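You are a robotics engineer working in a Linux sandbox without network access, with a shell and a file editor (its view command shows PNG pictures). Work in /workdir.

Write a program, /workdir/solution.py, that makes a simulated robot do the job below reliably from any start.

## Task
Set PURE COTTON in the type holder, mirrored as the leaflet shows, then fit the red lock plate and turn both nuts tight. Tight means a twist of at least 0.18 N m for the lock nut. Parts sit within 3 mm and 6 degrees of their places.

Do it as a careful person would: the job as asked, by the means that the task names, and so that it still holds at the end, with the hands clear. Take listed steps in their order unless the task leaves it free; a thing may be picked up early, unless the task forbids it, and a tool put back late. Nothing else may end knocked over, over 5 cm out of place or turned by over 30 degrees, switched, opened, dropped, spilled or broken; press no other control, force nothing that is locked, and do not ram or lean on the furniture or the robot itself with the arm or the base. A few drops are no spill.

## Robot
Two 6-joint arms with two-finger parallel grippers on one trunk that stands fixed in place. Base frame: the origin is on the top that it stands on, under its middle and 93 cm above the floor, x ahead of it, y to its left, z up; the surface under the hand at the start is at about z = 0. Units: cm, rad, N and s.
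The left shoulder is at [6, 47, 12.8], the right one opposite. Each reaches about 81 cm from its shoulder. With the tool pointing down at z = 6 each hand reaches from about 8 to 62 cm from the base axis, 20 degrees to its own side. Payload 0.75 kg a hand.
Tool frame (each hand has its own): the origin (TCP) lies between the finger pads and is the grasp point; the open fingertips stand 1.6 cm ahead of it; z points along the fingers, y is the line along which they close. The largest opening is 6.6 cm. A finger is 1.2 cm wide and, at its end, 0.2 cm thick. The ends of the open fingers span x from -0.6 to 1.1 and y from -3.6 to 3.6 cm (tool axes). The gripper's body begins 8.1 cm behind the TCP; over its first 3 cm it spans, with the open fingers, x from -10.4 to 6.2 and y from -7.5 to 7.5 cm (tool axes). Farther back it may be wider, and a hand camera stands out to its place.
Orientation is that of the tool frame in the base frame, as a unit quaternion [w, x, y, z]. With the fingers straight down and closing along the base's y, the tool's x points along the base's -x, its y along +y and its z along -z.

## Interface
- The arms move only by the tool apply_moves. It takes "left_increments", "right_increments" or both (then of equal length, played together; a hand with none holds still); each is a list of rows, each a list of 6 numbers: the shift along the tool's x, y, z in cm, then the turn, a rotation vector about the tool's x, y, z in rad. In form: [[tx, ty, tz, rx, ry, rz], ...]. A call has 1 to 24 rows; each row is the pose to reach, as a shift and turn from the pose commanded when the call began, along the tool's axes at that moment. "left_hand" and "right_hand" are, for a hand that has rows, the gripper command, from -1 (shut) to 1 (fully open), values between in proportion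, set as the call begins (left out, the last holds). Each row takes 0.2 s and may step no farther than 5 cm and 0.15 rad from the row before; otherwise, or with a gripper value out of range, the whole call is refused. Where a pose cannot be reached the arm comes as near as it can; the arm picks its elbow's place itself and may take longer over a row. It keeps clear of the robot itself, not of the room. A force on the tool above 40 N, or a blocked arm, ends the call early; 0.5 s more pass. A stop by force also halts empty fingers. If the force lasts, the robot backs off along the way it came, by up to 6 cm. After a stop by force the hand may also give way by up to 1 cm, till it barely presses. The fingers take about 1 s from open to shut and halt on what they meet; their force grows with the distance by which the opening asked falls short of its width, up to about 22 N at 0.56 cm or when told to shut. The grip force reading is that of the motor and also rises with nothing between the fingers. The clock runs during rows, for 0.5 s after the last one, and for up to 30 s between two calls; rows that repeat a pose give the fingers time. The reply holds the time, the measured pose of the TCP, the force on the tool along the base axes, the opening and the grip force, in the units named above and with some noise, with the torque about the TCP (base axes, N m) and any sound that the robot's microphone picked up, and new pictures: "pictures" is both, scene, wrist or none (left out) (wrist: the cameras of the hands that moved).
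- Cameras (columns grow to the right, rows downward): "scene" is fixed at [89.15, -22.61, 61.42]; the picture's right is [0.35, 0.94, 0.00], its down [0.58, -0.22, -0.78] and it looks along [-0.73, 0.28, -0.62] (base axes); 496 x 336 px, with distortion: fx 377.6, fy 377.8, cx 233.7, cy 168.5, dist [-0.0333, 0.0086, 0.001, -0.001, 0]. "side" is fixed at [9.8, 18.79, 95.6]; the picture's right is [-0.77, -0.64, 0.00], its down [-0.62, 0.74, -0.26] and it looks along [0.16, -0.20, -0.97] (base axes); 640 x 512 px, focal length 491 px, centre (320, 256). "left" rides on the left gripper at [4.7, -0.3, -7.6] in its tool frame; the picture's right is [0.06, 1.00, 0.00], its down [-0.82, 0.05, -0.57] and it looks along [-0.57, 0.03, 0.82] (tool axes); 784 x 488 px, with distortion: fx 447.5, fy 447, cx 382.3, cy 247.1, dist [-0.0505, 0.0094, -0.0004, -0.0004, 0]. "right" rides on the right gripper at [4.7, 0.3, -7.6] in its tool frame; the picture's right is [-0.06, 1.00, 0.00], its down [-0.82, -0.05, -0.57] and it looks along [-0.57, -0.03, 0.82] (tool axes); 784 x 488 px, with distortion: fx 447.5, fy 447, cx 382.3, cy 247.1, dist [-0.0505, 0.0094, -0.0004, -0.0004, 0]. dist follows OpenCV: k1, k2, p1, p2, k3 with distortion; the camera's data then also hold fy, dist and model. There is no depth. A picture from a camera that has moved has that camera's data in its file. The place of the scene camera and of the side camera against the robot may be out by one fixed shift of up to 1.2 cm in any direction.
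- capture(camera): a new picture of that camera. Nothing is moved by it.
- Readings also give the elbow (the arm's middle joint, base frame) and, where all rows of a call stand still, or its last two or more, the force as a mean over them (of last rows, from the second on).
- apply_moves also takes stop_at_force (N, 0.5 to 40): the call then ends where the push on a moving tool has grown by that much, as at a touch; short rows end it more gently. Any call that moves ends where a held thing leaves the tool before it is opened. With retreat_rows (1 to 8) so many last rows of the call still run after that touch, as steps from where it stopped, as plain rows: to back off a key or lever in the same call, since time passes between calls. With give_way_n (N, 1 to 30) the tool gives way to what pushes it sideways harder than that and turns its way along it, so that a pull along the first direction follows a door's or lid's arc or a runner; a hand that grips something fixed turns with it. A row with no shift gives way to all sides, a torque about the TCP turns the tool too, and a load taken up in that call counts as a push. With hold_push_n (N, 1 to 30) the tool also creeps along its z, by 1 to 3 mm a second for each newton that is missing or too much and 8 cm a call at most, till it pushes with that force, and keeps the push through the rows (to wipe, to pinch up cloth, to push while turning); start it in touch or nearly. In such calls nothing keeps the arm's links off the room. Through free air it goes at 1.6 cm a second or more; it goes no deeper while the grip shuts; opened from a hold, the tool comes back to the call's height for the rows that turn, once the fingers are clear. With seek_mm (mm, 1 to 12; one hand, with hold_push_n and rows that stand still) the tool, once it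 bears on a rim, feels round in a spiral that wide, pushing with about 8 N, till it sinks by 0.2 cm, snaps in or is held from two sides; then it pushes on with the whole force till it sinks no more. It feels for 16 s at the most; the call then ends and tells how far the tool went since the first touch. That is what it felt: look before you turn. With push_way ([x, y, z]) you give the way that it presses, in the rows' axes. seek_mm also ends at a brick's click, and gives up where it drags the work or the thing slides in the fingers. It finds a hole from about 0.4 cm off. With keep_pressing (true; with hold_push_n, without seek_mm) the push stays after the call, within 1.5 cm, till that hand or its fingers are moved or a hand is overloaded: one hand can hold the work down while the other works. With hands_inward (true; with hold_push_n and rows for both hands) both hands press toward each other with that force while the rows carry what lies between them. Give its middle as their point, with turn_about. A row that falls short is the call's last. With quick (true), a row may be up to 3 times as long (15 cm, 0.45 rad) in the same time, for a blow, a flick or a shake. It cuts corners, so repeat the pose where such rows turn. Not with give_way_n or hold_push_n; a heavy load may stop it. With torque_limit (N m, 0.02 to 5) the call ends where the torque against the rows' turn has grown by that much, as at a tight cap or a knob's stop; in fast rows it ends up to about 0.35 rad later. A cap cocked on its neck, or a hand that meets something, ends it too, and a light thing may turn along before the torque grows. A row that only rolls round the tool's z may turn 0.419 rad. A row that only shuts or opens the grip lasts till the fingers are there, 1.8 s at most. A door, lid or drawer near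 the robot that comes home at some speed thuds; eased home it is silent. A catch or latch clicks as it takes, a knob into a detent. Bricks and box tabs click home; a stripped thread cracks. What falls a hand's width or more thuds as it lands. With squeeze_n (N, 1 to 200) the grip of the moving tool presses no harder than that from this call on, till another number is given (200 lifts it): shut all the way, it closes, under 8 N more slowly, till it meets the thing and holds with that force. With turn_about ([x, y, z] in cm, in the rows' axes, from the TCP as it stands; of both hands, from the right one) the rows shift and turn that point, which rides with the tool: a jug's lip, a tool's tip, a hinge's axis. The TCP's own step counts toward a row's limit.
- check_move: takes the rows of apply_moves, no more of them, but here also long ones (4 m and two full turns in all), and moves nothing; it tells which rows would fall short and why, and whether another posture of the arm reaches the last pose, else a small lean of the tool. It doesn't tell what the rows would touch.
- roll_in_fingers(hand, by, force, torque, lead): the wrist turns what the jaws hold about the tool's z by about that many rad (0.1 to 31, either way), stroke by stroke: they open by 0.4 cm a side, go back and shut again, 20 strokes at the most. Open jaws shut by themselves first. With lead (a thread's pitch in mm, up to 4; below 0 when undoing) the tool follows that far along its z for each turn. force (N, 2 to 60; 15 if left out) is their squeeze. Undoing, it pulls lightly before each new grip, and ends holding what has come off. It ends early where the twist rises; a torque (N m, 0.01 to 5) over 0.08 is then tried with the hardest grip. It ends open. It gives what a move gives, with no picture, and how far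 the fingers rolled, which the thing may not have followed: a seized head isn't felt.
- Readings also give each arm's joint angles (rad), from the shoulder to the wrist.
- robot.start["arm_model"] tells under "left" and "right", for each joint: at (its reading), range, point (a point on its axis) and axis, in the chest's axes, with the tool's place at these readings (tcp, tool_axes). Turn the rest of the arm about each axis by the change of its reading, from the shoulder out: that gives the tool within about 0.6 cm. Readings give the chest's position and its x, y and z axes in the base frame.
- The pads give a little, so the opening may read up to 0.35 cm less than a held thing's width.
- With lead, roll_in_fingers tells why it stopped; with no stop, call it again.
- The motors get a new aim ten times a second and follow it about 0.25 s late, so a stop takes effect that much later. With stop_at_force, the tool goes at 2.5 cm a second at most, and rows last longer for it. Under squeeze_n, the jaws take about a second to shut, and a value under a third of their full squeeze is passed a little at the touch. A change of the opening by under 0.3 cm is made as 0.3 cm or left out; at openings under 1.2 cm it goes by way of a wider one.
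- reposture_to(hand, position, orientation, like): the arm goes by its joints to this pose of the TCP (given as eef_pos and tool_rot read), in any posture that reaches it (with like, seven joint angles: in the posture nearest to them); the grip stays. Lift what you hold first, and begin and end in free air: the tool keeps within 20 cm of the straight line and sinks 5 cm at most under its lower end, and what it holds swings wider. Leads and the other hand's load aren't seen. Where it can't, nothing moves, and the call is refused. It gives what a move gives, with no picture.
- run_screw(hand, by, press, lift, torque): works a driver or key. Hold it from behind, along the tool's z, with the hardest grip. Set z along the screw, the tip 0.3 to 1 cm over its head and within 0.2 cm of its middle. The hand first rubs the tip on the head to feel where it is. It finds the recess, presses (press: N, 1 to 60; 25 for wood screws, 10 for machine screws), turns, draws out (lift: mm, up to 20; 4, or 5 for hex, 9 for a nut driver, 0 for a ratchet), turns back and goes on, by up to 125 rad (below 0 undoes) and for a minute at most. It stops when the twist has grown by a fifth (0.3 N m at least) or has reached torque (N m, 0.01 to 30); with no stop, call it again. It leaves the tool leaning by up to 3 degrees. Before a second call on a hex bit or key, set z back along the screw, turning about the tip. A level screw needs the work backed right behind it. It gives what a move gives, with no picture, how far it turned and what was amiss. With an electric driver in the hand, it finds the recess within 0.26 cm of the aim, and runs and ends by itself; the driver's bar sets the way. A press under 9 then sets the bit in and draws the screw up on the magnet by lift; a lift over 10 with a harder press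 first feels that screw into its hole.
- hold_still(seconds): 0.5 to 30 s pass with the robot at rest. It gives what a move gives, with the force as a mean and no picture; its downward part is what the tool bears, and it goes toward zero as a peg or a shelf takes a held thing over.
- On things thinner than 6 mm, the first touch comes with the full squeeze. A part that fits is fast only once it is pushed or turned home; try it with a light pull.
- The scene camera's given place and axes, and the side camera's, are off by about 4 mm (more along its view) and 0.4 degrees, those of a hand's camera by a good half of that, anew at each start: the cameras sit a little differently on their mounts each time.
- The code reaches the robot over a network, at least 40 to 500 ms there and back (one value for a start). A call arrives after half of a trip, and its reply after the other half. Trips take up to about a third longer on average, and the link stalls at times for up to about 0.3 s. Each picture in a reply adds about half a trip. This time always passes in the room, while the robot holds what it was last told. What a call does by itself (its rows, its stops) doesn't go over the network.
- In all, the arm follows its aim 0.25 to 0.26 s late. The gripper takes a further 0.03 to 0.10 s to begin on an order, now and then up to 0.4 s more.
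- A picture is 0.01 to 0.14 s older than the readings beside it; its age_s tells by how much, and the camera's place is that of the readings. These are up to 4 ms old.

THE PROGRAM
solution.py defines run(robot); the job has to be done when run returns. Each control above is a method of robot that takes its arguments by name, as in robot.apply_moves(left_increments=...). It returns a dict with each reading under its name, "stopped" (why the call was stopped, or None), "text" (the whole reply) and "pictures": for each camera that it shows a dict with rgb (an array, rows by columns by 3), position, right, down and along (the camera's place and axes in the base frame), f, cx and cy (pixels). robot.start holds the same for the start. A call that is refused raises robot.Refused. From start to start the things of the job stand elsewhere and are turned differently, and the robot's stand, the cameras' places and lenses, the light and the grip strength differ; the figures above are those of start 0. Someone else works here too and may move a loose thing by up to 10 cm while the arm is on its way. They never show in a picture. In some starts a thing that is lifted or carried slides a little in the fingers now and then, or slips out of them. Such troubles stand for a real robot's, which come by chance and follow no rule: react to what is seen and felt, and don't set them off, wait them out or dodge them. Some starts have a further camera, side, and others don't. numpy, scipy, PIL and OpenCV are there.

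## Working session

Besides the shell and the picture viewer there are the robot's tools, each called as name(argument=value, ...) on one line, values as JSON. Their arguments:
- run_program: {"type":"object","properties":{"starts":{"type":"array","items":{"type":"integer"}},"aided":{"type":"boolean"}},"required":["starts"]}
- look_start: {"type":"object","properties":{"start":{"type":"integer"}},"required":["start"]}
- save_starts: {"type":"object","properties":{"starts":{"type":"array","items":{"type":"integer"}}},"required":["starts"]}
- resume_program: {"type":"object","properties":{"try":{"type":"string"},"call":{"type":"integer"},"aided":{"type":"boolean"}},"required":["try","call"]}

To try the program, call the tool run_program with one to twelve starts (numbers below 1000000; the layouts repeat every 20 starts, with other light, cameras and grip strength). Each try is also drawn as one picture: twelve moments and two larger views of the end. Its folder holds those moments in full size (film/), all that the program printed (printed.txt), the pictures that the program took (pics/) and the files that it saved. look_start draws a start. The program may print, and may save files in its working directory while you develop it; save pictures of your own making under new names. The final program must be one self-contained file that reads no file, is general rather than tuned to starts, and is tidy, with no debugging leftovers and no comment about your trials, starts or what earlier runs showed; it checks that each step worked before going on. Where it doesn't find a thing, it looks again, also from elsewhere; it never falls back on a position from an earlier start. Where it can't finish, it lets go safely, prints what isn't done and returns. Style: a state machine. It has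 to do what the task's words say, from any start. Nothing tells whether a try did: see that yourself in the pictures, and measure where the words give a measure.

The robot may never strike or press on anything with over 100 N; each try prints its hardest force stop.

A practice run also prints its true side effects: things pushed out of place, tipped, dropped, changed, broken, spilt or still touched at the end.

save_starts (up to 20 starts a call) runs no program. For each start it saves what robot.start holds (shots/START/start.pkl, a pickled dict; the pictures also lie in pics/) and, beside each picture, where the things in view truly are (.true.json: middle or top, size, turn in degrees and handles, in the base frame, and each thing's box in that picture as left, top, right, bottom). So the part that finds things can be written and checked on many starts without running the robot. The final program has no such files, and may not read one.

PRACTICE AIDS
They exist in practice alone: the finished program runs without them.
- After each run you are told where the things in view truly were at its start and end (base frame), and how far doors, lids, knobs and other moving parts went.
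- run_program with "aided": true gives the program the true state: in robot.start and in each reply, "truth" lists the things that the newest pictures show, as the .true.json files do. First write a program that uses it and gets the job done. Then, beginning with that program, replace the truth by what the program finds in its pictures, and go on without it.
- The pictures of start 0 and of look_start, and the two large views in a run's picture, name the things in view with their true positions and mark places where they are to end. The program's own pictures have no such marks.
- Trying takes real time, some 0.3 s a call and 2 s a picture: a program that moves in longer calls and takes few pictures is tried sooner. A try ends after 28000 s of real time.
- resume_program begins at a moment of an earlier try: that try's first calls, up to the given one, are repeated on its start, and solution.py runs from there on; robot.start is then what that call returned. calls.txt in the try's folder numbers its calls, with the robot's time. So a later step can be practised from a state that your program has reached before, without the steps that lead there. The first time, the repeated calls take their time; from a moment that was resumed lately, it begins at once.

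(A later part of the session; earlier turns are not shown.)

```bash
cd /workdir; cat src/e_arm.py
```

```text
# ---------------------------------------------------------------- the arms

def turns(axis, angles):
    """Rotations about one of the coordinate axes, for an array of angles."""
    angles = np.asarray(angles, float)
    out = np.zeros(angles.shape + (3, 3))
    i, j = (axis + 1) % 3, (axis + 2) % 3
    out[..., axis, axis] = 1
    out[..., i, i] = out[..., j, j] = np.cos(angles)
    out[..., j, i] = np.sin(angles)
    out[..., i, j] = -out[..., j, i]
    return out


class Kinematics:
    """Closed-form kinematics of one arm; the left arm is the mirror image of the right."""
    JOINTS = [0, 1, 3, 4, 5, 6]
    TOOL_AXES = np.array([[0, 0, 1.], [0, 1, 0], [-1, 0, 0]])

    def __init__(self, side, start):
        model = start['arm_model'][side]
        points = np.array(model['point'])
        self.mirror = np.diag([1, -1 if side == 'left' else 1, 1, 1.])
        self.shoulder = points[1] + start['chest position']
        upper = points[3] - points[1]
        self.upper, self.fore, self.hand = norm(upper), norm(points[5] - points[3]), norm(model['tcp'] - points[5])
        reach = turns(2, model['at'][0]).T @ self.mirror[:3, :3] @ upper
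        self.crank = np.arctan2(reach[0], reach[2]) - model['at'][1]
        self.limits = np.array(model['range'])[self.JOINTS]

    def forward(self, q):
        q = np.moveaxis(q, -1, 0)
        upper = turns(2, q[0]) @ turns(1, q[1] + self.crank)
        fore = turns(2, q[0]) @ turns(1, q[1] + q[2] - np.pi / 2)
        tool = fore @ turns(0, q[3]) @ turns(1, q[4]) @ turns(0, q[5]) @ self.TOOL_AXES
        place = upper[..., 2] * self.upper + fore[..., 0] * self.fore + tool[..., 2] * self.hand
        return shift(*self.shoulder) @ self.mirror @ pose(tool, place) @ self.mirror

    def inverse(self, T):
        """Joint angles for one pose or an array of poses, and by how much the arm is short of stretched."""
        T = self.mirror @ shift(*-self.shoulder) @ T @ self.mirror
        wrist = T[..., :3, 3] - self.hand * T[..., :3, 2]
        swing, distance = np.arctan2(wrist[..., 1], wrist[..., 0]), norm(wrist)
        bend = np.arccos(np.clip((distance ** 2 - self.upper ** 2 - self.fore ** 2) / (2 * self.upper * self.fore), -1, 1))
        lift = (np.arctan2(norm(wrist[..., :2]), wrist[..., 2]) - self.crank
                - np.arctan2(self.fore * np.sin(bend), self.upper + self.fore * np.cos(bend)))
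        fore = turns(2, swing) @ turns(1, lift + bend + self.crank - np.pi / 2)
        M = np.swapaxes(fore, -1, -2) @ T[..., :3, :3] @ self.TOOL_AXES.T
        q = np.stack([swing, lift, bend + self.crank, np.arctan2(M[..., 1, 0], -M[..., 2, 0]),
                      np.arccos(np.clip(M[..., 0, 0], -1, 1)), np.arctan2(M[..., 0, 1], M[..., 0, 2])], -1)
        return q, self.upper + self.fore - distance


class Calibration:
    """Kalman filter over each arm's joint offsets and camera mount, and the holder's place on the mat."""
    PER_ARM = np.array([0.012, 0.015, 0.02, 0.05, 0.05, 0.05, 0.25, 0.25, 0.25, 0.005, 0.005, 0.005])
    PLAY = np.array([0.08, 0.08, 0.09, 0.007, 0.007, 0.005])

    def __init__(self):
        self.mean = np.zeros(27)
        self.covariance = np.diag(np.r_[self.PER_ARM, self.PER_ARM, 3, 3, 0.2] ** 2)

    def holder(self, mean=None):
        x, y, yaw = (self.mean if mean is None else mean)[24:]
        return flat_pose(x, y, MAT_TOP, yaw)

    def put_holder(self, T, spread):
        self.mean[24:] = T[0, 3], T[1, 3], yaw_of(T)
        self.covariance[24:] = self.covariance[:, 24:] = 0
        self.loosen_holder(spread)

    def loosen_holder(self, spread):
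        self.covariance[24:, 24:] += np.diag(np.array([spread, spread, spread / 10]) ** 2)

    def linearise(self, predict):
        """A predicted pose, and how it changes (along its own axes) with the filter's state."""
        base = predict(self.mean)
        back = inv(base)
        J = np.zeros((6, len(self.mean)))
        for k in range(len(self.mean)):
            D = (back @ predict(self.mean + 1e-5 * (np.arange(len(self.mean)) == k))) / 1e-5
            J[:, k] = D[0, 3], D[1, 3], D[2, 3], D[2, 1], D[0, 2], D[1, 0]
        return base, J

    def doubt(self, predict):
        """The covariance of a predicted pose."""
        J = self.linearise(predict)[1]
        return J @ self.covariance @ J.T + np.diag(self.PLAY ** 2)

    def update(self, predict, measured, info, play, gate=40):
        """Take in a measured pose unless it is too far from the predicted one."""
        noise = np.linalg.inv(info + np.diag([0.1] * 3 + [10] * 3)) + np.diag(np.square(play))
        before = self.mean.copy()
        for _ in range(2):
            predicted, J = self.linearise(predict)
            miss = pose_to_twist(inv(predicted) @ measured) + J @ (self.mean - before)
            total = J @ self.covariance @ J.T + noise
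            if miss @ np.linalg.solve(total, miss) > gate:
                self.mean = before
                return False
            gain = self.covariance @ J.T @ np.linalg.inv(total)
            self.mean = before + gain @ miss
        self.covariance = self.covariance - gain @ total @ gain.T
        return True


class Trouble(Exception):
    """A step did not go as it should."""


class Arm:
    """One arm. Poses given to and returned by it are true ones, as far as the calibration knows.

    `load` is the part that it holds, with its pose in the tool frame. `sag` is how far the joints would
    rest from their commands if they had no friction.
    """
    FULL_GAP = 6.6

    def __init__(self, side, link, calibration):
        self.side, self.link, self.calibration = side, link, calibration
        self.kinematics = Kinematics(side, link.reading)
        self.first, self.hand_of = (0, -1) if side == 'left' else (12, 1)
        self.command, self.sag = self.kinematics.forward(self.angles), np.zeros(6)
        self.load = self.open_view = None
        self.calibrated, self.surveyed = False, 0

    def read(self, name):
        return self.link.reading[f'{self.side}_{name}']

    @property
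    def angles(self):
        """The joints as they are read."""
        return np.array(self.read('joint angles'))[Kinematics.JOINTS]

    @property
    def joints(self):
        """The joints as they are commanded."""
        return self.kinematics.inverse(self.command)[0]

    @property
    def rolled(self):
        """How far the last joint has turned about the tool's z."""
        return self.hand_of * self.joints[5]

    @property
    def friction(self):
        """How far friction lets each joint trail its command; the shoulder's grows with the reach."""
        return np.array([2, 0.37 * norm((self.command[:3, 3] - self.kinematics.shoulder)[:2]), 6.5, 2.5, 3.2, 2.5]) / 1000

    @property
    def offsets(self):
        return self.calibration.mean[self.first:self.first + 6]

    @property
    def gap(self):
        return self.read('finger_gap')

    @property
    def twist(self):
        """The torque that resists the tool's rolling forward."""
        return -np.dot(self.read('wrist_torque'), self.command[:3, 2])

    def mount(self, mean=None):
        mean = self.calibration.mean if mean is None else mean
        return CAMERA_MOUNT[self.side] @ twist_to_pose(mean[self.first + 6:self.first + 12])

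    def tool_model(self):
        """The tool's present true pose as a function of the calibration's state."""
        q = self.angles
        return lambda mean: self.kinematics.forward(q + mean[self.first:self.first + 6])

    @property
    def tool(self):
        return self.tool_model()(self.calibration.mean)

    @property
    def carried(self):
        return Part(self.load.kind, self.tool @ self.load.pose)

    def joints_for(self, T):
        return self.kinematics.inverse(T)[0] - self.offsets

    def can_reach(self, T, slack=1.0):
        q, left = self.kinematics.inverse(T)
        q = q - self.offsets
        low, high = self.kinematics.limits.T
        return (left > slack) & (q > low + 0.13).all(-1) & (q < high - 0.13).all(-1) & (q[..., 4] > 0.3) & (abs(q[..., 3]) < 1.7)

    def effort(self, T):
        """Roughly the seconds that it takes to get to a pose."""
        return (abs(self.joints_for(T) - self.joints) * (2.5, 2.5, 2, 1.4, 1.4, 1.4)).max(-1)

    def path(self, stations, step):
        """Commanded poses that take the joints through these stations in steps that a row can make."""
        out = []
        for a, b in zip(stations, stations[1:]):
            for count in range(1, 200):
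                poses = self.kinematics.forward(np.linspace(a, b, count + 1))
                steps = inv(poses[:-1]) @ poses[1:]
                if norm(steps[:, :3, 3]).max() <= step and norm(rotvec(steps[:, :3, :3])).max() <= 0.14:
                    break
            out += list(poses[1:])
        return out

    def play(self, poses, opening=None, **options):
        """Send commanded poses (as they would be read); returns why the arm stopped early, if it did."""
        if opening is not None:
            options[f'{self.side}_hand'] = float(np.clip(2 * opening / self.FULL_GAP - 1, -1, 1))
        stopped = None
        for first in range(0, len(poses), 24):
            batch = poses[first:first + 24]
            options[f'{self.side}_increments'] = [pose_to_twist(inv(self.command) @ T).tolist() for T in batch]
            reply = self.link.call('apply_moves', **options)
            stopped = reply['stopped'] or ('out of reach' if 'out of reach' in reply['text'] else None)
            self.command = self.kinematics.forward(self.angles) if stopped else batch[-1]
            if stopped:
                break
        if self.load and self.gap < 1.2:
            raise Trouble(f'the {self.load.kind.name} slipped out of the {self.side} hand')
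        return stopped

    def move(self, poses, **options):
        stopped = self.play(poses, **options)
        if stopped:
            raise Trouble(f'the {self.side} arm was stopped: {stopped}')

    def follow(self, start, end, up, **options):
        """Take the joints from start to end with the shoulder raised by `up`.

        The shoulder comes down last, so that friction leaves the tool a little high and never low.
        """
        shoulder, trail = np.eye(6)[1], self.friction[1] + self.sag[1]
        first, last = start - shoulder * (up + trail), end - shoulder * max(up + trail, 0.075)
        poses = self.path([self.joints, first, last], 4.) + self.path([last, end], 2.5)
        self.move(poses + poses[-1:], **options)
        self.sag[1] = self.angles[1] - end[1] + self.friction[1]

    def nudge(self, target, step=0.5, **options):
        """Go to a pose nearby.

        Each joint's command first leaps ahead by what friction will take up. In the end it comes back
        to where the joint is not strained, so that this does not creep on.
        """
        here, there, friction = self.angles, self.joints_for(target), self.friction
        self.sag = np.clip(self.sag, here - self.joints - friction, here - self.joints + friction)
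        lead = friction * np.clip((there - here) / 0.003, -1, 1) - self.sag
        poses = self.path([self.joints, here + lead], 4.) + self.path([here + lead, there + lead], step)
        self.move(poses + [poses[-1], self.kinematics.forward(there - self.sag)], **options)
        self.sag += 0.7 * (self.angles - there)

    def trim(self, by):
        """Shift the fingertips a little with the wrist alone, which has the least friction."""
        wrist, tip = apply(self.tool, [-Z * self.kinematics.hand, TIP])
        self.nudge(pose(turn_between(tip - wrist, tip + by - wrist), wrist) @ shift(*-wrist) @ self.tool)

    def lift(self, by):
        self.nudge(shift(*by) @ self.tool, 1.5)

    def roll(self, by, rate, **options):
        """Turn the last joint alone, at `rate` a row."""
        shares = np.linspace(0, 1, int(np.ceil(abs(by) / rate)) + 1)[1:]
        return self.play([self.command @ pose(rot(Z * by * share)) for share in [*shares, 1, 1]], **options)

    def grip(self, opening, rows=3):
        self.play([self.command] * rows, opening)

    def look(self):
        """A picture from the hand's camera, with its calibrated pose and the fingers masked out."""
        view = View(self.link.robot.capture(camera=self.side)['pictures'][self.side])
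        tool = self.tool_model()
        view.camera_model = lambda mean: tool(mean) @ self.mount(mean)
        view.pose = view.camera_model(self.calibration.mean)
        self.hide_fingers(view)
        return view

    def hide_fingers(self, view):
        for solid in FINGER_SOLIDS:
            for points in on_fingers(solid, self.gap):
                view.clear &= ~view.shadow(apply(view.pose @ inv(self.mount()), points), 4)

    def would_show(self, tools, points):
        """For each tool pose and each point, whether a type there would be seen well enough to be read."""
        cameras = tools @ self.mount()
        pixels = self.open_view.pixels(carry(inv(cameras), points))
        rays = cameras[:, None, :3, 3] - points
        return self.open_view.sees(pixels) & (norm(rays) < 36) & (angle_between(rays, Z) < 42 * DEG)

    def calibrate_mount(self, picture):
        """Find where the camera sits from the outline of the open fingers."""
        view = View(picture)
        fingers = Body(Shape([line for lines in on_fingers(FINGER_EDGES, self.gap) for line in lines], spacing=0.15), np.eye(4))
        view.pose = self.mount()
        self.open_view = View(picture)
        self.hide_fingers(self.open_view)
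        self.open_view.clear = cv2.distanceTransform(np.uint8(self.open_view.clear), cv2.DIST_L2, 3) > 32
        doubt = np.diag(self.calibration.PER_ARM[6:] ** 2)
        best = 0, None, None
        for offset in np.vstack([np.zeros(3), corners((-0.22,) * 3, (0.22,) * 3)]):
            mount, info = fit(view, [fingers], (20, 12, 7, 4, 2), doubt=doubt, start=view.pose @ shift(*offset))
            if fingers.score > best[0]:
                best = fingers.score, mount, info
        return best[0] > 0.7 and self.calibration.update(self.mount, best[1], best[2], [0.02, 0.02, 0.03, 0.002, 0.002, 0.002])


class Link:
    """The robot and its newest readings."""

    def __init__(self, robot):
        self.robot, self.reading = robot, robot.start

    def call(self, name, **arguments):
        self.reading = getattr(self.robot, name)(**arguments)
        return self.reading
```

```bash
cd /workdir; cat src/f_bench.py src/g_plan.py
```

```text
# ---------------------------------------------------------------- what lies where

class Place:
    """Where a part belongs, in the holder's frame, and the places that have to be filled before it.

    The part begins to be guided `entry` above its `spot` and is let go `depth` above it. `play` is how it
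    may sit there, `tolerance` how far off it may be seen to be (shift and turn).
    """

    def __init__(self, kind, spot, after, entry, depth, play, tolerance):
        self.kind, self.spot, self.after, self.entry, self.depth = kind, spot, list(after), entry, depth
        self.play, self.tolerance = np.array(play), np.array(tolerance)
        self.filled = self.tight = False


def offset_from(holder, spot, T):
    """The shift and turn of a pose from a spot on the holder, in the holder's axes."""
    seen = inv(holder) @ T
    return np.r_[seen[:3, 3] - spot[:3, 3], rotvec(seen[:3, :3] @ spot[:3, :3].T)]


def list_places():
    types = []
    for names, side in ROWS:
        x, row = WALL_X, []
        for kind in map(TYPES.get, names):
            row.append(Place(kind, shift(x + kind.size[0] / 2, side * ROW_Y, FLOOR), row, RAIL - FLOOR, 0.05,
                             (0.06, 0.04, 0.02, 0.003, 0.003, 0.025), (0.3, 0.2, 0.3, 0.1, 0.1, 0.1)))
            x += kind.size[0]
        types += row
    plate = Place(PLATE, shift(STUD_X - PLATE_HOLE_X, 0, FLOOR), types, STUD_TOP - FLOOR, 1.2,
                  (0.04, 0.04, 0.02, 0.003, 0.003, 0.01), (0.3, 0.3, 0.25, 0.06, 0.08, 0.08))
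    top = FLOOR + PLATE.size[2]
    nuts = [Place(NUT, shift(STUD_X, side * STUD_Y, top), [plate], STUD_TOP - top, 0.7,
                  (0.04, 0.04, 0.3, 0.01, 0.01, 0), (0.3, 0.3, 1., 0.15, 0.15, 7)) for side in (1, -1)]
    return types + [plate] + nuts


class Terrain:
    """Heights of everything on the table, for keeping the hand clear of it."""
    CELL, LOW, COUNT = 0.25, np.array([-20., -70.]), np.array([440, 560])

    def __init__(self, mat, solids):
        spots = np.stack(np.meshgrid(*(low + self.CELL * np.arange(count) for low, count in zip(self.LOW, self.COUNT)), [0.]), -1)[:, :, 0]
        far, right = np.moveaxis(apply(inv(mat), spots)[..., :2] * (1, -1) - MAT_SIZE / 2, -1, 0)
        paper = apply(inv(mat @ flat_pose(7.4, 24.6, 0, 11 * DEG)), spots)[..., :2].min(-1)
        self.height = np.float32(np.maximum.reduce([
            MAT_TOP * (beyond_mat(mat, spots) < 0),
            np.clip(2 * (far - 3.6), 0, 40),                    # the leaflet
            11.7 * (paper > 0),                                 # the stack of paper
            3.6 * (right > 4.8), 6.6 * (right > 6.4),           # the tools beside the mat
            6 * (norm(spots) < 5), 99 * (norm(spots) < 2.5)]))  # the robot's trunk
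        for points in solids:
            mask = np.zeros(self.height.shape, np.uint8)
            cv2.fillConvexPoly(mask, cv2.convexHull(np.int32(np.round((points[:, :2] - self.LOW) / self.CELL * 16))), 1, cv2.LINE_8, 4)
            np.maximum(self.height, mask * np.float32(points[:, 2].max()), out=self.height)
        self._widened = {}

    def over(self, points, margin):
        """How high points are over the highest thing within a margin of them."""
        if margin not in self._widened:
            size = 2 * int(margin / self.CELL) + 1
            self._widened[margin] = cv2.dilate(self.height, cv2.getStructuringElement(cv2.MORPH_ELLIPSE, (size, size)))
        at = np.clip(np.round((points[..., :2] - self.LOW) / self.CELL), 0, self.COUNT - 1).astype(int)
        return points[..., 2] - self._widened[margin][at[..., 1], at[..., 0]]

    def hand_fits(self, tools, gaps, fingers=FINGER_POINTS):
        """Whether the hand has room at these poses, to work between things."""
        fingers = np.vstack([points for gap in gaps for points in on_fingers(fingers, gap)])
        return (self.over(carry(tools, BODY_POINTS), 1).min(-1) > 0.8) & (self.over(carry(tools, fingers), 0.25).min(-1) > 0.1)

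    def headroom(self, tools, gap, load=None):
        """How high the hand and its load pass over things."""
        points = np.vstack([BODY_POINTS, *on_fingers(FINGER_POINTS, gap)] + ([load.hull] if load else []))
        return self.over(carry(tools, points), 1.5).min(-1)


class Bench:
    """The mat, the holder with its places, and the loose parts."""

    def __init__(self, mat, calibration):
        self.mat, self.calibration = mat, calibration
        self.places, self.parts, self.foreign = list_places(), [], []
        self.holder_known = False

    @property
    def holder(self):
        return self.calibration.holder()

    def set_parts(self, holder=None):
        holder = self.holder if holder is None else holder
        return [Part(place.kind, holder @ place.spot) for place in self.places if place.filled]

    def open_places(self):
        return [place for place in self.places if not place.filled and all(other.filled for other in place.after)]

    def unfill(self, place, part):
        """Count a place's part, and those that come after it, as loose parts that lie on the holder."""
        for other in self.places:
            if other.filled and place in other.after and other.kind is not NUT:
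                other.filled = False
                self.add(Part(other.kind, self.holder @ other.spot))
        place.filled = False
        self.add(part)

    def place_of(self, part):
        """The open place in which a part sits already, if there is one."""
        for place in self.open_places():
            for turn in place.kind.turns * (place.kind is part.kind):
                if (abs(offset_from(self.holder, place.spot @ turn, part.pose)) < place.tolerance).all():
                    return place

    def on_holder(self, part):
        return box_distance(apply(inv(self.holder), part.centre)[:2], -HOLDER_SIZE / 2, HOLDER_SIZE / 2) < 0.6

    def outward(self, point):
        """The direction in which a point lies from the mat, or from its middle if it is well on it."""
        own = apply(inv(self.mat), point)[:2]
        beyond = own - np.clip(own, 2 - MAT_SIZE / 2, MAT_SIZE / 2 - 2)
        return self.mat[:3, :2] @ unit(beyond if beyond.any() else own)

    def add(self, part):
        """Take in a part in the stead of whatever was thought to lie there; any good picture overrules it."""
        part.distance = np.inf
        self.parts = [other for other in self.parts if norm(other.centre - part.centre) > 1.3] + [part]

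    def doubt(self, part):
        part.kind, part.sure = PLATE if part.kind is PLATE else BLOCK, False

    def forget(self):
        """Let new pictures overrule all that is known of the loose parts."""
        self.parts = [part for part in self.parts if part.sure]
        for part in self.parts:
            part.distance = np.inf

    def terrain(self, without=None):
        solids = [part.hull for part in self.parts + self.foreign + self.set_parts() if part is not without]
        if self.holder_known:
            studs = [((STUD_X - 0.4, y - 0.4, 0), (STUD_X + 0.4, y + 0.4, STUD_TOP)) for y in (STUD_Y, -STUD_Y)]
            solids += [apply(self.holder, corners(*box)) for box in HOLDER.boxes + studs]
        return Terrain(self.mat, solids)

    def observe(self, view):
        """Bring the list of loose parts up to date with a picture."""
        known = self.set_parts()
        seen = find_parts(view, self.mat, known)
        free = uncovered(view, known) & view.clear
        for part in seen:
            if self.on_holder(part):
                self.doubt(part)

        def same(old, new):
            return apart(view, old, new) < 1.7

        seen = [new for new in seen if new.sure or not any(same(old, new) for old in self.foreign)]
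        for old in list(self.parts):
            matches = [new for new in seen if same(old, new)]
            if any(new.sure > old.sure or (new.sure == old.sure and new.distance < old.distance + 2) for new in matches):
                self.parts.remove(old)
            elif matches:
                seen = [new for new in seen if new not in matches]
            elif view.sees(view.project(old.hull)).all():
                shadow = view.shadow(old.hull)
                if free[shadow].all() and (view.brass | view.red)[shadow].mean() < 0.1:
                    self.parts.remove(old)
        self.parts += seen

    def confirm(self, view, expected):
        """The part that was expected, with its pose as a close picture has it; None if it isn't there."""
        part = min(self.parts, key=lambda part: norm(part.centre - expected.centre), default=None)
        if part is None or part.kind is not expected.kind or not part.sure or norm(part.centre - expected.centre) > 2:
            return None
        up = abs(part.pose[2, :3])
        spread = np.r_[0.4 - 0.2 * up, 0.01 + 0.1 * up * (part.kind is not NUT) + 0.05 * (up.max() < 0.99)]
        cover = [Body(HOLDER, self.holder)] + [Body(other.kind.shape, other.pose) for other in self.parts + self.set_parts() if other is not part]
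        flat_nut = part.kind is NUT and up[2] > 0.99
        body = searched_flat_nut(view, part.centre, spread, 24, cover) if flat_nut else searched(view, part, spread, 24, cover)
        if body.score < 0.45:
            self.doubt(part)
            return None
        part.pose = body.pose
        return part


# ---------------------------------------------------------------- choosing grips and viewpoints

DOWN = np.diag([-1., 1, -1])
ATTITUDES = np.array([rot(Z * yaw) @ DOWN @ rot(Y * pitch) @ rot(X * lean)
                      for yaw, pitch, lean in grid(range(0, 360, 15), range(-24, 49, 12), range(-30, 31, 15)) * DEG])
APPROACH = shift(0, 0, -5)

# `tool` is the hand's pose in the part's frame before it shuts, `hold` the part's in the hand's afterward.
# With no `opening` the fingers stand shut beside the part, to push it.
Grip = collections.namedtuple('Grip', 'arm part tool hold opening fitting cost')
# `spot` is where the part is left: in the holder's frame if it goes to a `place`, else in the base frame.
Plan = collections.namedtuple('Plan', 'grip place spot cost')


def viewpoints(arm, terrain, targets, distance):
    """Tool poses in which the camera has one of the targets in free sight, and its lines of sight."""
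    mount = arm.mount()
    ray = mount[:3, :3] @ unit(np.array([0, -0.37 if arm.load else -0.14, 1]))
    tools = pose(ATTITUDES, np.reshape(targets, (-1, 1, 3)) - ATTITUDES @ (mount[:3, 3] + ray * distance)).reshape(-1, 4, 4)
    tools = tools[arm.can_reach(tools)]
    sight = carry(tools, mount[:3, 3] + np.outer(np.linspace(0, distance - 5, 8), ray))
    tools = tools[(terrain.headroom(tools, arm.FULL_GAP, arm.load) > 2.5) & (terrain.over(sight, 0).min(-1) > 0)]
    return tools, tools[:, :3, :3] @ ray


def can_approach(arm, terrain, tools):
    """Whether the hand gets to these poses, from where it hovers and looks."""
    hovers = tools @ APPROACH
    return arm.can_reach(tools) & arm.can_reach(hovers, 0.3) & terrain.hand_fits(hovers, [arm.FULL_GAP])


def grips_of(bench, arms, part):
    """All ways to take hold of a part that are in reach and leave the hand room."""
    terrain, kind, grips = bench.terrain(without=part), part.kind, []
    depth = kind.depth if part.upright else max(kind.depth, 0.3 * (kind is not PLATE))
    for (k, axis), sign in itertools.product(enumerate(kind.closings), (1, -1)):
        y = part.pose[:3, :3] @ axis * sign
        if abs(y[2]) > 0.5:
            continue
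        down, width = unit(y * y[2] - Z), np.ptp(kind.hull @ axis)
        pitch, skew = (grid(range(-40, 41, 10), [0] if kind in (NUT, PLATE) else [0, -20, 20]) * DEG).T
        z = Rotation.from_rotvec(np.outer(pitch, y)).apply(down)
        tips = part.centre + np.outer(depth - 0.53 * abs(np.sin(pitch)), down)
        square = pose(np.stack([np.cross(y, z), y + 0 * z, z], -1), tips) @ shift(*-TIP)
        tools = pose(Rotation.from_rotvec(np.outer(skew, down)).as_matrix() @ square[:, :3, :3], tips) @ shift(*-TIP)
        costs = 3 * abs(pitch) + 4 * pitch ** 2 + 15 * abs(skew)
        fitting = (part.upright and k < kind.fitting) & (skew == 0) & (abs(pitch) < (25 if kind is NUT else 45) * DEG)
        for arm in arms:
            left = can_approach(arm, terrain, tools)
            for room, dearer in ((2., 0), (1.1, 3)):
                opening = min(width + room, arm.FULL_GAP)
                fits = left & terrain.hand_fits(tools, (width + 0.5, opening)) & terrain.hand_fits(tools @ shift(0, 0, -2), [opening])
                grips += [Grip(arm, part, inv(part.pose) @ tools[n], inv(square[n]) @ part.pose, opening,
                               fitting[n], costs[n] + dearer + 0.5 * arm.effort(tools[n])) for n in np.flatnonzero(fits)]
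                left &= ~fits & (skew == 0)
    return grips


def plan_fit(bench, grips, place):
    """The cheapest of these grips with which the part goes straight to its place."""
    plans = []
    for arm in {grip.arm for grip in grips if grip.fitting}:
        options = [(grip, place.spot @ turn) for grip in grips if grip.fitting and grip.arm is arm for turn in place.kind.turns]
        tools = bench.holder @ np.array([spot for _, spot in options]) @ inv(np.array([grip.hold for grip, _ in options]))
        good = arm.can_reach(tools, 1.5) & arm.can_reach(shift(0, 0, 6) @ tools, 0.2)
        good &= bench.terrain().hand_fits(tools, [3], FINGER_POINTS[FINGER_POINTS[:, 2] < -1])
        costs = np.array([grip.cost for grip, _ in options]) + 0.3 * arm.effort(tools) + 3 * (~arm.can_reach(tools, 3))
        plans += [Plan(options[n][0], place, options[n][1], costs[n]) for n in np.flatnonzero(good)]
    return min(plans, key=lambda plan: plan.cost, default=None)


def ways_to_rest(part):
    """Attitudes for putting a part down: (as it is let go, as it comes to rest, cost).

    A part that is let go within 20 degrees of standing on a side falls onto that side.
    """
    R = part.pose[:3, :3]
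    sides = [side for side in np.vstack([np.eye(3), -np.eye(3)]) if side[2] == 0]
    if part.kind is NUT and R[2, 2] > -0.98:
        sides = [unit(R[2] * (1, 1, 0))]
    ups = [(Z, 0)] if R[2, 2] > -0.5 else []
    if R[2, 2] < 0.5:
        ups += [(side, 20) for side in sides if (R @ side)[2] > 0.5 or R[2, 2] <= -0.5]
    for up, cost in ups:
        turn = rotvec(turn_between(R @ up, Z))
        for short in (0, 10 * DEG, 20 * DEG):
            if not short or short < norm(turn) - 20 * DEG:
                yield rot(turn - short * unit(turn)) @ R, rot(turn) @ R, cost + 8 * short


def can_go_on(bench, arms, part):
    """Whether a part that lay so could be set, or if it lies on its side, be stood up."""
    grips = grips_of(bench, arms, part)
    if part.upright:
        return all(plan_fit(bench, grips, place) for place in [p for p in bench.places if p.kind is part.kind and not p.filled][:1])
    return tilt_of(part.pose) < 0.2 or any(grip.tool[2, 2] < -0.55 for grip in grips)


def plan_put(bench, arms, grips, anyhow=False):
    """A grip and a free spot on the mat where the part lies better for what comes next, or just `anyhow`."""
    if not grips:
        return None
    part = grips[0].part
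    terrain, kind = bench.terrain(without=part), part.kind
    radius = norm(kind.size[:2]) / 2
    spots = apply(bench.mat, grid(np.arange(-16, 16.1, 1.5), np.arange(-22.5, 23, 1.5), [MAT_TOP]))
    spots = spots[(terrain.over(spots, radius + 1.6) > -0.1) & (beyond_mat(bench.mat, spots) < -radius - 0.8)]
    nearness = 0.15 * norm(spots[:, :2] - (27, 0)) + 0.05 * norm(spots - part.centre)
    spots, nearness = spots[np.argsort(nearness)[:70]], np.sort(nearness)[:70]
    yaws = turns(2, np.arange(0, 360, 20) * DEG)
    options = [(grip.cost + cost, grip, let_go, rest) for grip in grips for let_go, rest, cost in ways_to_rest(part)
               if (let_go @ grip.hold[:3, :3].T)[2, 2] < -np.cos(46 * DEG)]
    checks = 0
    for cost, grip, let_go, rest in sorted(options, key=lambda option: option[0])[:60]:
        def lying(R):
            lowest = ((kind.hull - kind.middle) @ R.T)[:, 2].min()
            return (pose(yaws @ R, spots[:, None] - Z * lowest) @ shift(*-kind.middle)).reshape(-1, 4, 4)

        tools = lying(let_go) @ inv(grip.hold)
        good = grip.arm.can_reach(tools, 2) & grip.arm.can_reach(shift(0, 0, 6) @ tools)
        good[good] = terrain.hand_fits(tools[good], (2.5, grip.opening))
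        costs = np.repeat(nearness, len(yaws)) + 0.3 * grip.arm.effort(tools) + np.where(good, 0, np.inf)
        for _ in range(6):
            n = costs.argmin()
            if np.isinf(costs[n]) or checks > 60:
                break
            checks += 1
            there, part.pose = part.pose, lying(rest)[n]
            better = can_go_on(bench, arms, part) or anyhow and checks > 12
            part.pose = there
            if better:
                return Plan(grip, None, lying(let_go)[n], cost + costs[n])
            costs[n % len(yaws)::len(yaws)] += 5
            costs[n - n % len(yaws):][:len(yaws)] += 1


def plan_push(bench, arms, part):
    """A push on one side of a part that has no room for a grip, which slides it to where it has."""
    around, terrain, hull, there = bench.terrain(), bench.terrain(without=part), part.hull, part.pose
    sides = [unit(axis * (sign, sign, 0)) for axis in there[:3, :3].T for sign in (1, -1) if abs(axis[2]) < 0.5]
    plans = []
    for way, length in itertools.product(sides, (2.5, 4.5)):
        steps = pose(position=np.outer(np.linspace(0, length, 4), way))
        part.pose = steps[-1] @ there
        over_edge = beyond_mat(bench.mat, part.centre) > -1.5 and hull[:, 2].min() > MAT_TOP / 2
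        room = not over_edge and terrain.over(carry(steps[1:], hull), 0).min() > -0.4 and len(grips_of(bench, arms, part))
        part.pose = there
        tip = part.centre + way * (((hull - part.centre) @ way).min() - 1.1)
        tools = pose(ATTITUDES, (*tip[:2], hull[:, 2].min() + 0.35)) @ shift(*-TIP)
        stroke = shift(*way * 0.6) @ steps[:, None] @ tools
        for arm in arms if room else []:
            good = can_approach(arm, around, tools) & around.hand_fits(tools, [0]) & (arm.can_reach(stroke) & terrain.hand_fits(stroke, [0])).all(0)
            costs = 6 * angle_between(tools[:, :3, 2], -Z) + 0.3 * arm.effort(tools) - np.log(room)
            plans += [Plan(Grip(arm, part, inv(there) @ tools[n], None, 0, False, costs[n]), None, steps[-1] @ there, costs[n])
                      for n in np.flatnonzero(good)]
    return min(plans, key=lambda plan: plan.cost, default=None)
```

```bash
cd /workdir; cat src/h_skills.py; cat dev/hooks.py; cat dev/lg.sh
```

```text
# ---------------------------------------------------------------- skills

class HolderLost(Trouble):
    """The holder is not where it was."""


Match = collections.namedtuple('Match', 'score holder info model')


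class Skills:
    """Moving and looking with one arm at a time, while the other stays parked."""

    def __init__(self, robot):
        self.link, self.calibration = Link(robot), Calibration()
        self.arms = [Arm(side, self.link, self.calibration) for side in ('right', 'left')]
        self.bench = None

    def park(self, arm):
        side = np.sign(arm.kinematics.shoulder[1])
        self.travel(pose(rot(Z * side * -20 * DEG) @ DOWN, (27, 41 * side, 22)), arm=arm)

    def use(self, arm):
        if arm is not self.arm:
            self.park(self.arm)
            self.arm = arm

    def travel(self, target, opening=None, arm=None):
        """Go to a pose over whatever is in the way, raising the shoulder as far as that takes."""
        arm = arm or self.arm
        way = np.linspace(arm.angles, arm.joints_for(target), 30)
        raises = np.outer(np.arange(0, 0.6, 0.05), (0, -1, 0, 0, 0, 0))
        tools = arm.kinematics.forward(way + raises[:, None] + arm.offsets)
        room = self.bench.terrain().headroom(tools, max(arm.gap, opening or 0), arm.load)
        needed = np.minimum(2.3, np.maximum(room[0, 0] + np.arange(30), 0) - 0.05)
        needed = np.minimum(needed, np.maximum(room[0, -1] + np.arange(30)[::-1], 0) - 0.05)
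        up = raises[np.minimum((room - needed).min(1), 0).argmax()]
        arm.follow(way[0], way[-1], -up[1], opening=opening)

    def look_at(self, point, distance, bearing, slant, arms=None, earlier=()):
        """A picture of a point, taken as nearly as can be from that bearing and slant, unlike earlier ones."""
        wanted = rot(Z * bearing) @ rot(Y * slant) @ -Z
        terrain, options = self.bench.terrain(), []
        for arm, farther in itertools.product(arms or [self.arm], (0, 6)):
            tools, rays = viewpoints(arm, terrain, point, distance + farther)
            costs = 14 * angle_between(rays, wanted) + arm.effort(tools) + 3 * angle_between(tools[:, :3, 2], -Z)
            costs += 0.5 * farther + 6 * (arm is not self.arm) + 30 * (angle_between(rays, -Z) > 58 * DEG)
            for view in earlier:
                costs += 40 * np.maximum(45 * DEG - angle_between(rays, point - view.pose[:3, 3]), 0)
            options += [(costs.min(), arm, tools[costs.argmin()])] if len(tools) else []
        if not options:
            raise Trouble('no viewpoint is in reach')
        _, arm, tool = min(options, key=lambda option: option[0])
        self.use(arm)
        self.travel(tool, opening=None if arm.load else arm.FULL_GAP)
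        return arm.look()

    def bearing_of(self, point):
        """The direction from the working arm's shoulder to a point."""
        return np.arctan2(*(point - self.arm.kinematics.shoulder)[1::-1])

    def match_holder(self, view, cover=(), by_ends=False):
        """Fit the edges of the holder and of what is set in it. Returns its pose as the picture has it.

        With `by_ends` the score is no better than that of the holder's crosswise edges.
        """
        calibration, expected = self.calibration, self.calibration.holder()

        def model(mean):
            return inv(calibration.holder(mean)) @ view.camera_model(mean)

        def bodies():
            return [Body(HOLDER, expected)] + [Body(p.kind.shape, expected @ p.spot, p.play) for p in self.bench.places if p.filled]

        doubt = calibration.doubt(model)
        spread = np.sqrt(np.diag(doubt))
        reach = int(np.clip(2.5 * np.hypot(spread[:2].max() * view.scale(expected[:3, 3]), spread[3:5].max() * view.focal[0]), 9, 66))
        rolls = np.arange(-int(70 * spread[5]), int(70 * spread[5]) + 1) * 2 * DEG
        best = Match(0, expected, None, model)
        for start in [view.pose] + camera_guesses(view, bodies(), reach, rolls, 3, cover):
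            moved = bodies()
            camera, info = fit(view, moved, (10, 7, 5, 3, 2, 2), cover, 3 * doubt, start)
            score = sum(body.score * body.count for body in moved) / max(sum(body.count for body in moved), 60)
            holder = view.pose @ inv(camera) @ expected
            if by_ends:
                ends = Body(HOLDER_ENDS, holder)
                fit(view, [ends], (2,), list(cover) + [Body(part.kind.shape, part.pose) for part in self.bench.set_parts(holder)])
                score = min(score, ends.score + 0.1)
            if score > best.score:
                best = Match(score, holder, info, model)
        return best

    def learn(self, view, match):
        """Let the calibration take in a picture of the holder, if it shows that well."""
        return match.score > 0.62 and self.calibration.update(match.model, inv(match.holder) @ view.pose, match.info, Calibration.PLAY)

    def see_holder(self, view, cover=()):
        """The holder's pose as this picture has it, which cancels the arm's errors near here."""
        self.calibration.loosen_holder(0.2)
        match = self.match_holder(view, cover)
        if match.score < 0.5:
            raise HolderLost('the holder is not where it was')
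        self.calibration.put_holder(match.holder, 0.05)
        return match.holder

    def see_load(self, view):
        """Find how the part sits between the fingers, where it may have slid or swung."""
        arm, load = self.arm, self.arm.load
        closing = abs(load.pose[1, :3])
        spread = np.r_[0.3 - 0.22 * closing, 0.02 + (0.01 if load.kind is NUT else 0.1) * closing]
        best = None
        for swing, x, z in sorted(grid((0, -0.2, 0.2, -0.45, 0.45), (0, -0.35, 0.35), (0, -0.35, 0.4)), key=norm):
            start = pose(rot(Y * swing), TIP + (x, 0, z)) @ shift(*-TIP) @ load.pose
            body = Body(load.kind.shape, inv(arm.mount()) @ start, spread, held=True)
            fit(view, [body], (12, 7, 4, 2, 2))
            if best is None or body.score > best.score + (0.07 if swing else 0.03):
                best = body
            if best.score > 0.7:
                break
        if best.score > 0.4:
            load.pose = arm.mount() @ best.pose
        return best

    def see_place(self, view, holder, place):
        """The fit of the part in a place, and how far it is off in the holder's axes (shift and turn).

        It is taken to sit as it should unless another pose fits clearly better.
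        """
        cover = [Body(HOLDER, holder)] + [Body(p.kind.shape, holder @ p.spot) for p in self.bench.places if p.filled and p is not place]
        loose = np.maximum(3 * place.play, (0.3, 0.15, 0.2, 0.05, 0.05, 0.001))
        starts = [(0, z, place.play, 0.15) for z in (0, 0.55) if z < place.tolerance[2]] + [(0, 0, loose, 0), (0, 0.55, loose, 0), (0.35, 0, loose, 0)]
        fits = [(fitted(view, place.kind, holder @ shift(x, 0, z) @ place.spot, spread, (8, 5, 3, 2), cover), favour) for x, z, spread, favour in starts]
        body, _ = max(fits, key=lambda option: option[0].score + option[1])
        return body, offset_from(holder, place.spot, body.pose)

    def sight(self):
        """Look at the held part and the holder together; returns the holder's pose."""
        view = self.arm.look()
        load = self.see_load(view)
        if load.score <= 0.4:
            raise Trouble(f'the {self.arm.load.kind.name} cannot be made out between the fingers')
        return self.see_holder(view, [load])

    def steer(self, target, within, rounds=4):
        """Bring the fingertips to a pose by small steps, to `within` so much along the holder's axes.

        Returns how far off they still are.
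        """
        arm, axes = self.arm, self.bench.holder[:3, :3]
        for left in range(rounds, -1, -1):
            miss = (apply(arm.tool, TIP) - apply(target, TIP)) @ axes
            wrong, askew = abs(miss) > within, norm(rotvec(arm.tool[:3, :3].T @ target[:3, :3])) > 1.6 * DEG
            if not left or not (askew or wrong.any()):
                return miss
            if askew or wrong[2] or norm(miss * wrong) > 0.33:
                arm.nudge(target, 0.6)
            else:
                arm.trim(axes @ -(miss * wrong))

    def let_go(self, opening, back):
        """Open the fingers and draw the hand back."""
        self.arm.load = None
        self.arm.grip(opening)
        self.arm.lift(back)

    def over_nut(self, arm, foot):
        """The tool's poses, from the first to the last of the longest stroke that it can make round a nut."""
        terrain, rolls = self.bench.terrain(), np.linspace(-2.6, 2.6, 27)
        outward = unit((foot - arm.kinematics.shoulder) * (1, 1, 0))
        for lean in np.arange(0, 10, 3) * DEG:
            tool = pose(rot(np.cross(outward, Z) * lean) @ DOWN, foot) @ shift(0, 0, -TIP[2])
            tools = tool @ pose(turns(2, rolls - arm.hand_of * arm.joints_for(tool)[5]))
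            good = arm.can_reach(tools) & (terrain.over(carry(tools, BODY_POINTS), 1).min(-1) > 0.8)
            stroke = max((list(run) for free, run in itertools.groupby(range(len(rolls)), good.__getitem__) if free), key=len, default=[])
            if len(stroke) > 8:
                return lean - 0.004 * len(stroke), tools[stroke]
        return np.inf, None




# ===== dev hooks =====
import pickle, time, traceback, builtins
LOGFILE = open('log.txt', 'w', buffering=1)
def print(*a, **k):
    builtins.print(*a, file=LOGFILE)
    if a and isinstance(a[0], str) and (': ' in a[0][:24] or a[0].startswith(('The ', 'the '))) and not a[0].startswith(' '): builtins.print(f'[{now():.0f}]', *[str(x)[:150] for x in a])
np.set_printoptions(precision=2, suppress=True, linewidth=200)
LOG = {'views': [], 'job': None, 'truth': None, 'state': ''}
def tw(T): return pose_to_twist(T) * [1, 1, 1, 57.3, 57.3, 57.3]
def now(): return LOG['job'].link.reading.get('time', 0)
def hook(cls, name, after=None, before=None):
    f = getattr(cls, name) if cls else globals()[name]
    def g(*a, **k):
        if before: before(*a, **k)
        r = f(*a, **k)
        if after: after(r, *a, **k)
        return r
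    g.__name__ = name
    if cls: setattr(cls, name, g)
    else: globals()[name] = g
def desc(p): return f"{p.kind.name if p.sure else '?' + p.kind.name}@{p.centre}y{yaw_of(p.pose) / DEG:.0f}t{tilt_of(p.pose) / DEG:.0f}"
def _look(v, arm):
    j = LOG['job']; v.index = len(LOG['views'])
    LOG['views'].append(dict(jpg=cv2.imencode('.webp', v.rgb, [cv2.IMWRITE_WEBP_QUALITY, 97])[1], K=v.K, pose=v.pose, clear=np.packbits(v.clear), side=arm.side, gap=arm.gap, tool=arm.tool, mount=arm.mount(),
        q=arm.angles, state=LOG['state'], time=now(), load=arm.load and (arm.load.kind.name, arm.load.pose.copy()), mat=j.bench.mat, holder=j.bench.holder,
        cal=(j.calibration.mean.copy(), j.calibration.covariance.copy()), truth=LOG['truth'], places=[(p.kind.name, p.spot.copy(), p.filled) for p in j.bench.places], parts=[(p.kind.name, p.pose.copy(), p.sure) for p in j.bench.parts]))
    print(f'   look #{v.index} {arm.side} t={now():.0f}')
hook(Arm, 'look', _look)
def _match(r, s, view, cover=(), by_ends=False):
    H = r.holder; LOG['views'][view.index]['seen_holder'] = H
    t = next((t for t in LOG['truth'] or [] if 'holder' in t['name']), None)
    print(f'      holder {r.score:.2f} off {tw(inv(s.calibration.holder()) @ H)} at {H[:2, 3]} {yaw_of(H) / DEG:.1f}', f"true {t['centre'][:2]} {t['yaw']}" if t else '')
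hook(Skills, 'match_holder', _match)
def _place(r, s, view, holder, place): print(f'      place {place.kind.name} {r[0].score:.2f} n{r[0].count} off {r[1] * [1, 1, 1, 57.3, 57.3, 57.3]}')
hook(Skills, 'see_place', _place)
def _nudge(r, a, target, *x, **k):
    H = LOG['job'].bench.holder[:3, :3]
    print(f'         nudge miss {H.T @ (apply(a.tool, TIP) - apply(target, TIP))} {"trim" * bool(norm((target - LOG["before"])[:3] @ (0, 0, -a.kinematics.hand, 1)) < 1e-4)} F {np.round(H.T @ a.read("contact_force"))} t={now():.0f}')
hook(Arm, 'nudge', _nudge, lambda a, *x, **k: LOG.update(before=a.tool))
hook(Skills, 'steer', lambda r, s, t, w, *x: print(f'        steer {r}'))
hook(Arm, 'roll', lambda r, a, by, *x, **k: print(f'         roll {by:.2f} -> {r and r[:17]} q5 {a.joints[5]:.2f} twist {a.twist:.2f} gap {a.gap} z {a.tool[2, 3]:.2f} t={now():.0f}'))
hook(Arm, 'grip', lambda r, a, o, *x, **k: o == 0 and print(f'         shut gap {a.gap} gf {a.read("grip_force")}'))
hook(Bench, 'confirm', lambda r, b, v, e: print('      confirm', r and desc(r)))
hook(None, 'searched', lambda r, v, p, *a: print(f'      searched {r.score:.2f} n{r.count} moved {tw(inv(p.pose) @ r.pose)}'))
LOG['moves'] = []
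def _play(r, a, poses, opening=None, **k):
    LOG['moves'].append(dict(side=a.side, state=LOG['state'], t=now(), rows=a.kinematics.inverse(np.array(poses))[0], cmd=a.joints, q=a.angles, raw=a.read('joint angles') if f'{a.side}_joint angles' in a.link.reading else None, F=a.read('contact_force'), load=bool(a.load), stopped=r))
hook(Arm, 'play', _play)
def _capture(f):
    def g(**k):
        r = f(**k); LOG['truth'] = r.get('truth'); return r
    return g
class Spy:
    def __init__(s, r): s.r = r; s.capture = _capture(r.capture)
    def __getattr__(s, n): return getattr(s.r, n)
def _load(b, s, view):
    LOG['views'][view.index]['seen_load'] = s.arm.load.pose.copy()
    print(f'      load {b.score:.2f} n{b.count} vs plan {tw(inv(s.plan.grip.hold) @ s.arm.mount() @ b.pose)} gap {s.arm.gap}')
hook(Skills, 'see_load', _load)
def _call(r, s, name, **k):
    extra = [l for l in r['text'].split('\n') if not l.startswith(('left_', 'right_', 'chest', 'time', 'taken')) and 'joints allow' not in l and 'torque grew' not in l]
    if extra: print('      reply:', extra)
hook(Link, 'call', _call)
hook(None, 'read_block', lambda r, *a: print('      read_block', desc(r[0]), r[0].kind.size, r[0].pose[:3, 2], r[1]))
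hook(None, 'identify', lambda r, *a: print(f'      identify {r[0]:.2f}', r[1] and desc(r[1])))
def _state(name):
    def before(s):
        LOG['state'] = name
        if name != 'choose': print(f'{name} t={now():.0f} cpu={time.process_time() - LOG["cpu"]:.0f} {s.arm.side}')
        if name in ('approach',): p = s.plan; print(f'   {p.grip.arm.side} {desc(p.grip.part)} -> {"place" if p.place else "aside " + str(p.spot[:3, 3]) + " tilt %.0f" % (tilt_of(p.spot) / DEG)} tooltilt {angle_between((p.grip.part.pose @ p.grip.tool)[:3, 2], -Z) / DEG:.0f} open {p.grip.opening:.1f} cost {p.cost:.1f}')
        if name == 'inspect': print('  ', desc(s.doubtful))
    def after(r, s):
        if name == 'survey' and s.unseen is None: print('   mat', s.bench.mat[:2, 3], yaw_of(s.bench.mat) / DEG, 'parts', len(s.bench.parts)); [print('     ', desc(p)) for p in s.bench.parts]
    hook(Job, name, after, before)
for n in ('find_holder', 'calibrate', 'survey', 'choose', 'inspect', 'approach', 'go_down', 'push', 'pick', 'put_aside', 'set_part', 'release', 'check_holder', 'reach_nut', 'run_nut_down', 'tighten_nut', 'recover', 'finish', 'choose_for_load', 'begin_survey'):
    if hasattr(Job, n): _state(n)
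def run(robot):
    LOG['cpu'] = time.process_time()
    LOG['job'] = job = Job(Spy(robot))
    try: job.run()
    except Exception: print('ERROR: ' + traceback.format_exc()[-140:]); print(' ' + traceback.format_exc())
    finally: pickle.dump(LOG['views'], open('views.pkl', 'wb')); pickle.dump(LOG['moves'], open('moves.pkl', 'wb'))
#!/bin/sh
# lg.sh RUN from to  -> log lines between these times
awk -v a=$2 -v b=$3 '{ if (match($0,/t=[0-9]+/)) t=substr($0,RSTART+2,RLENGTH-2)+0; if (t>=a && t<=b) print }' /workdir/runs/$1/log.txt
```

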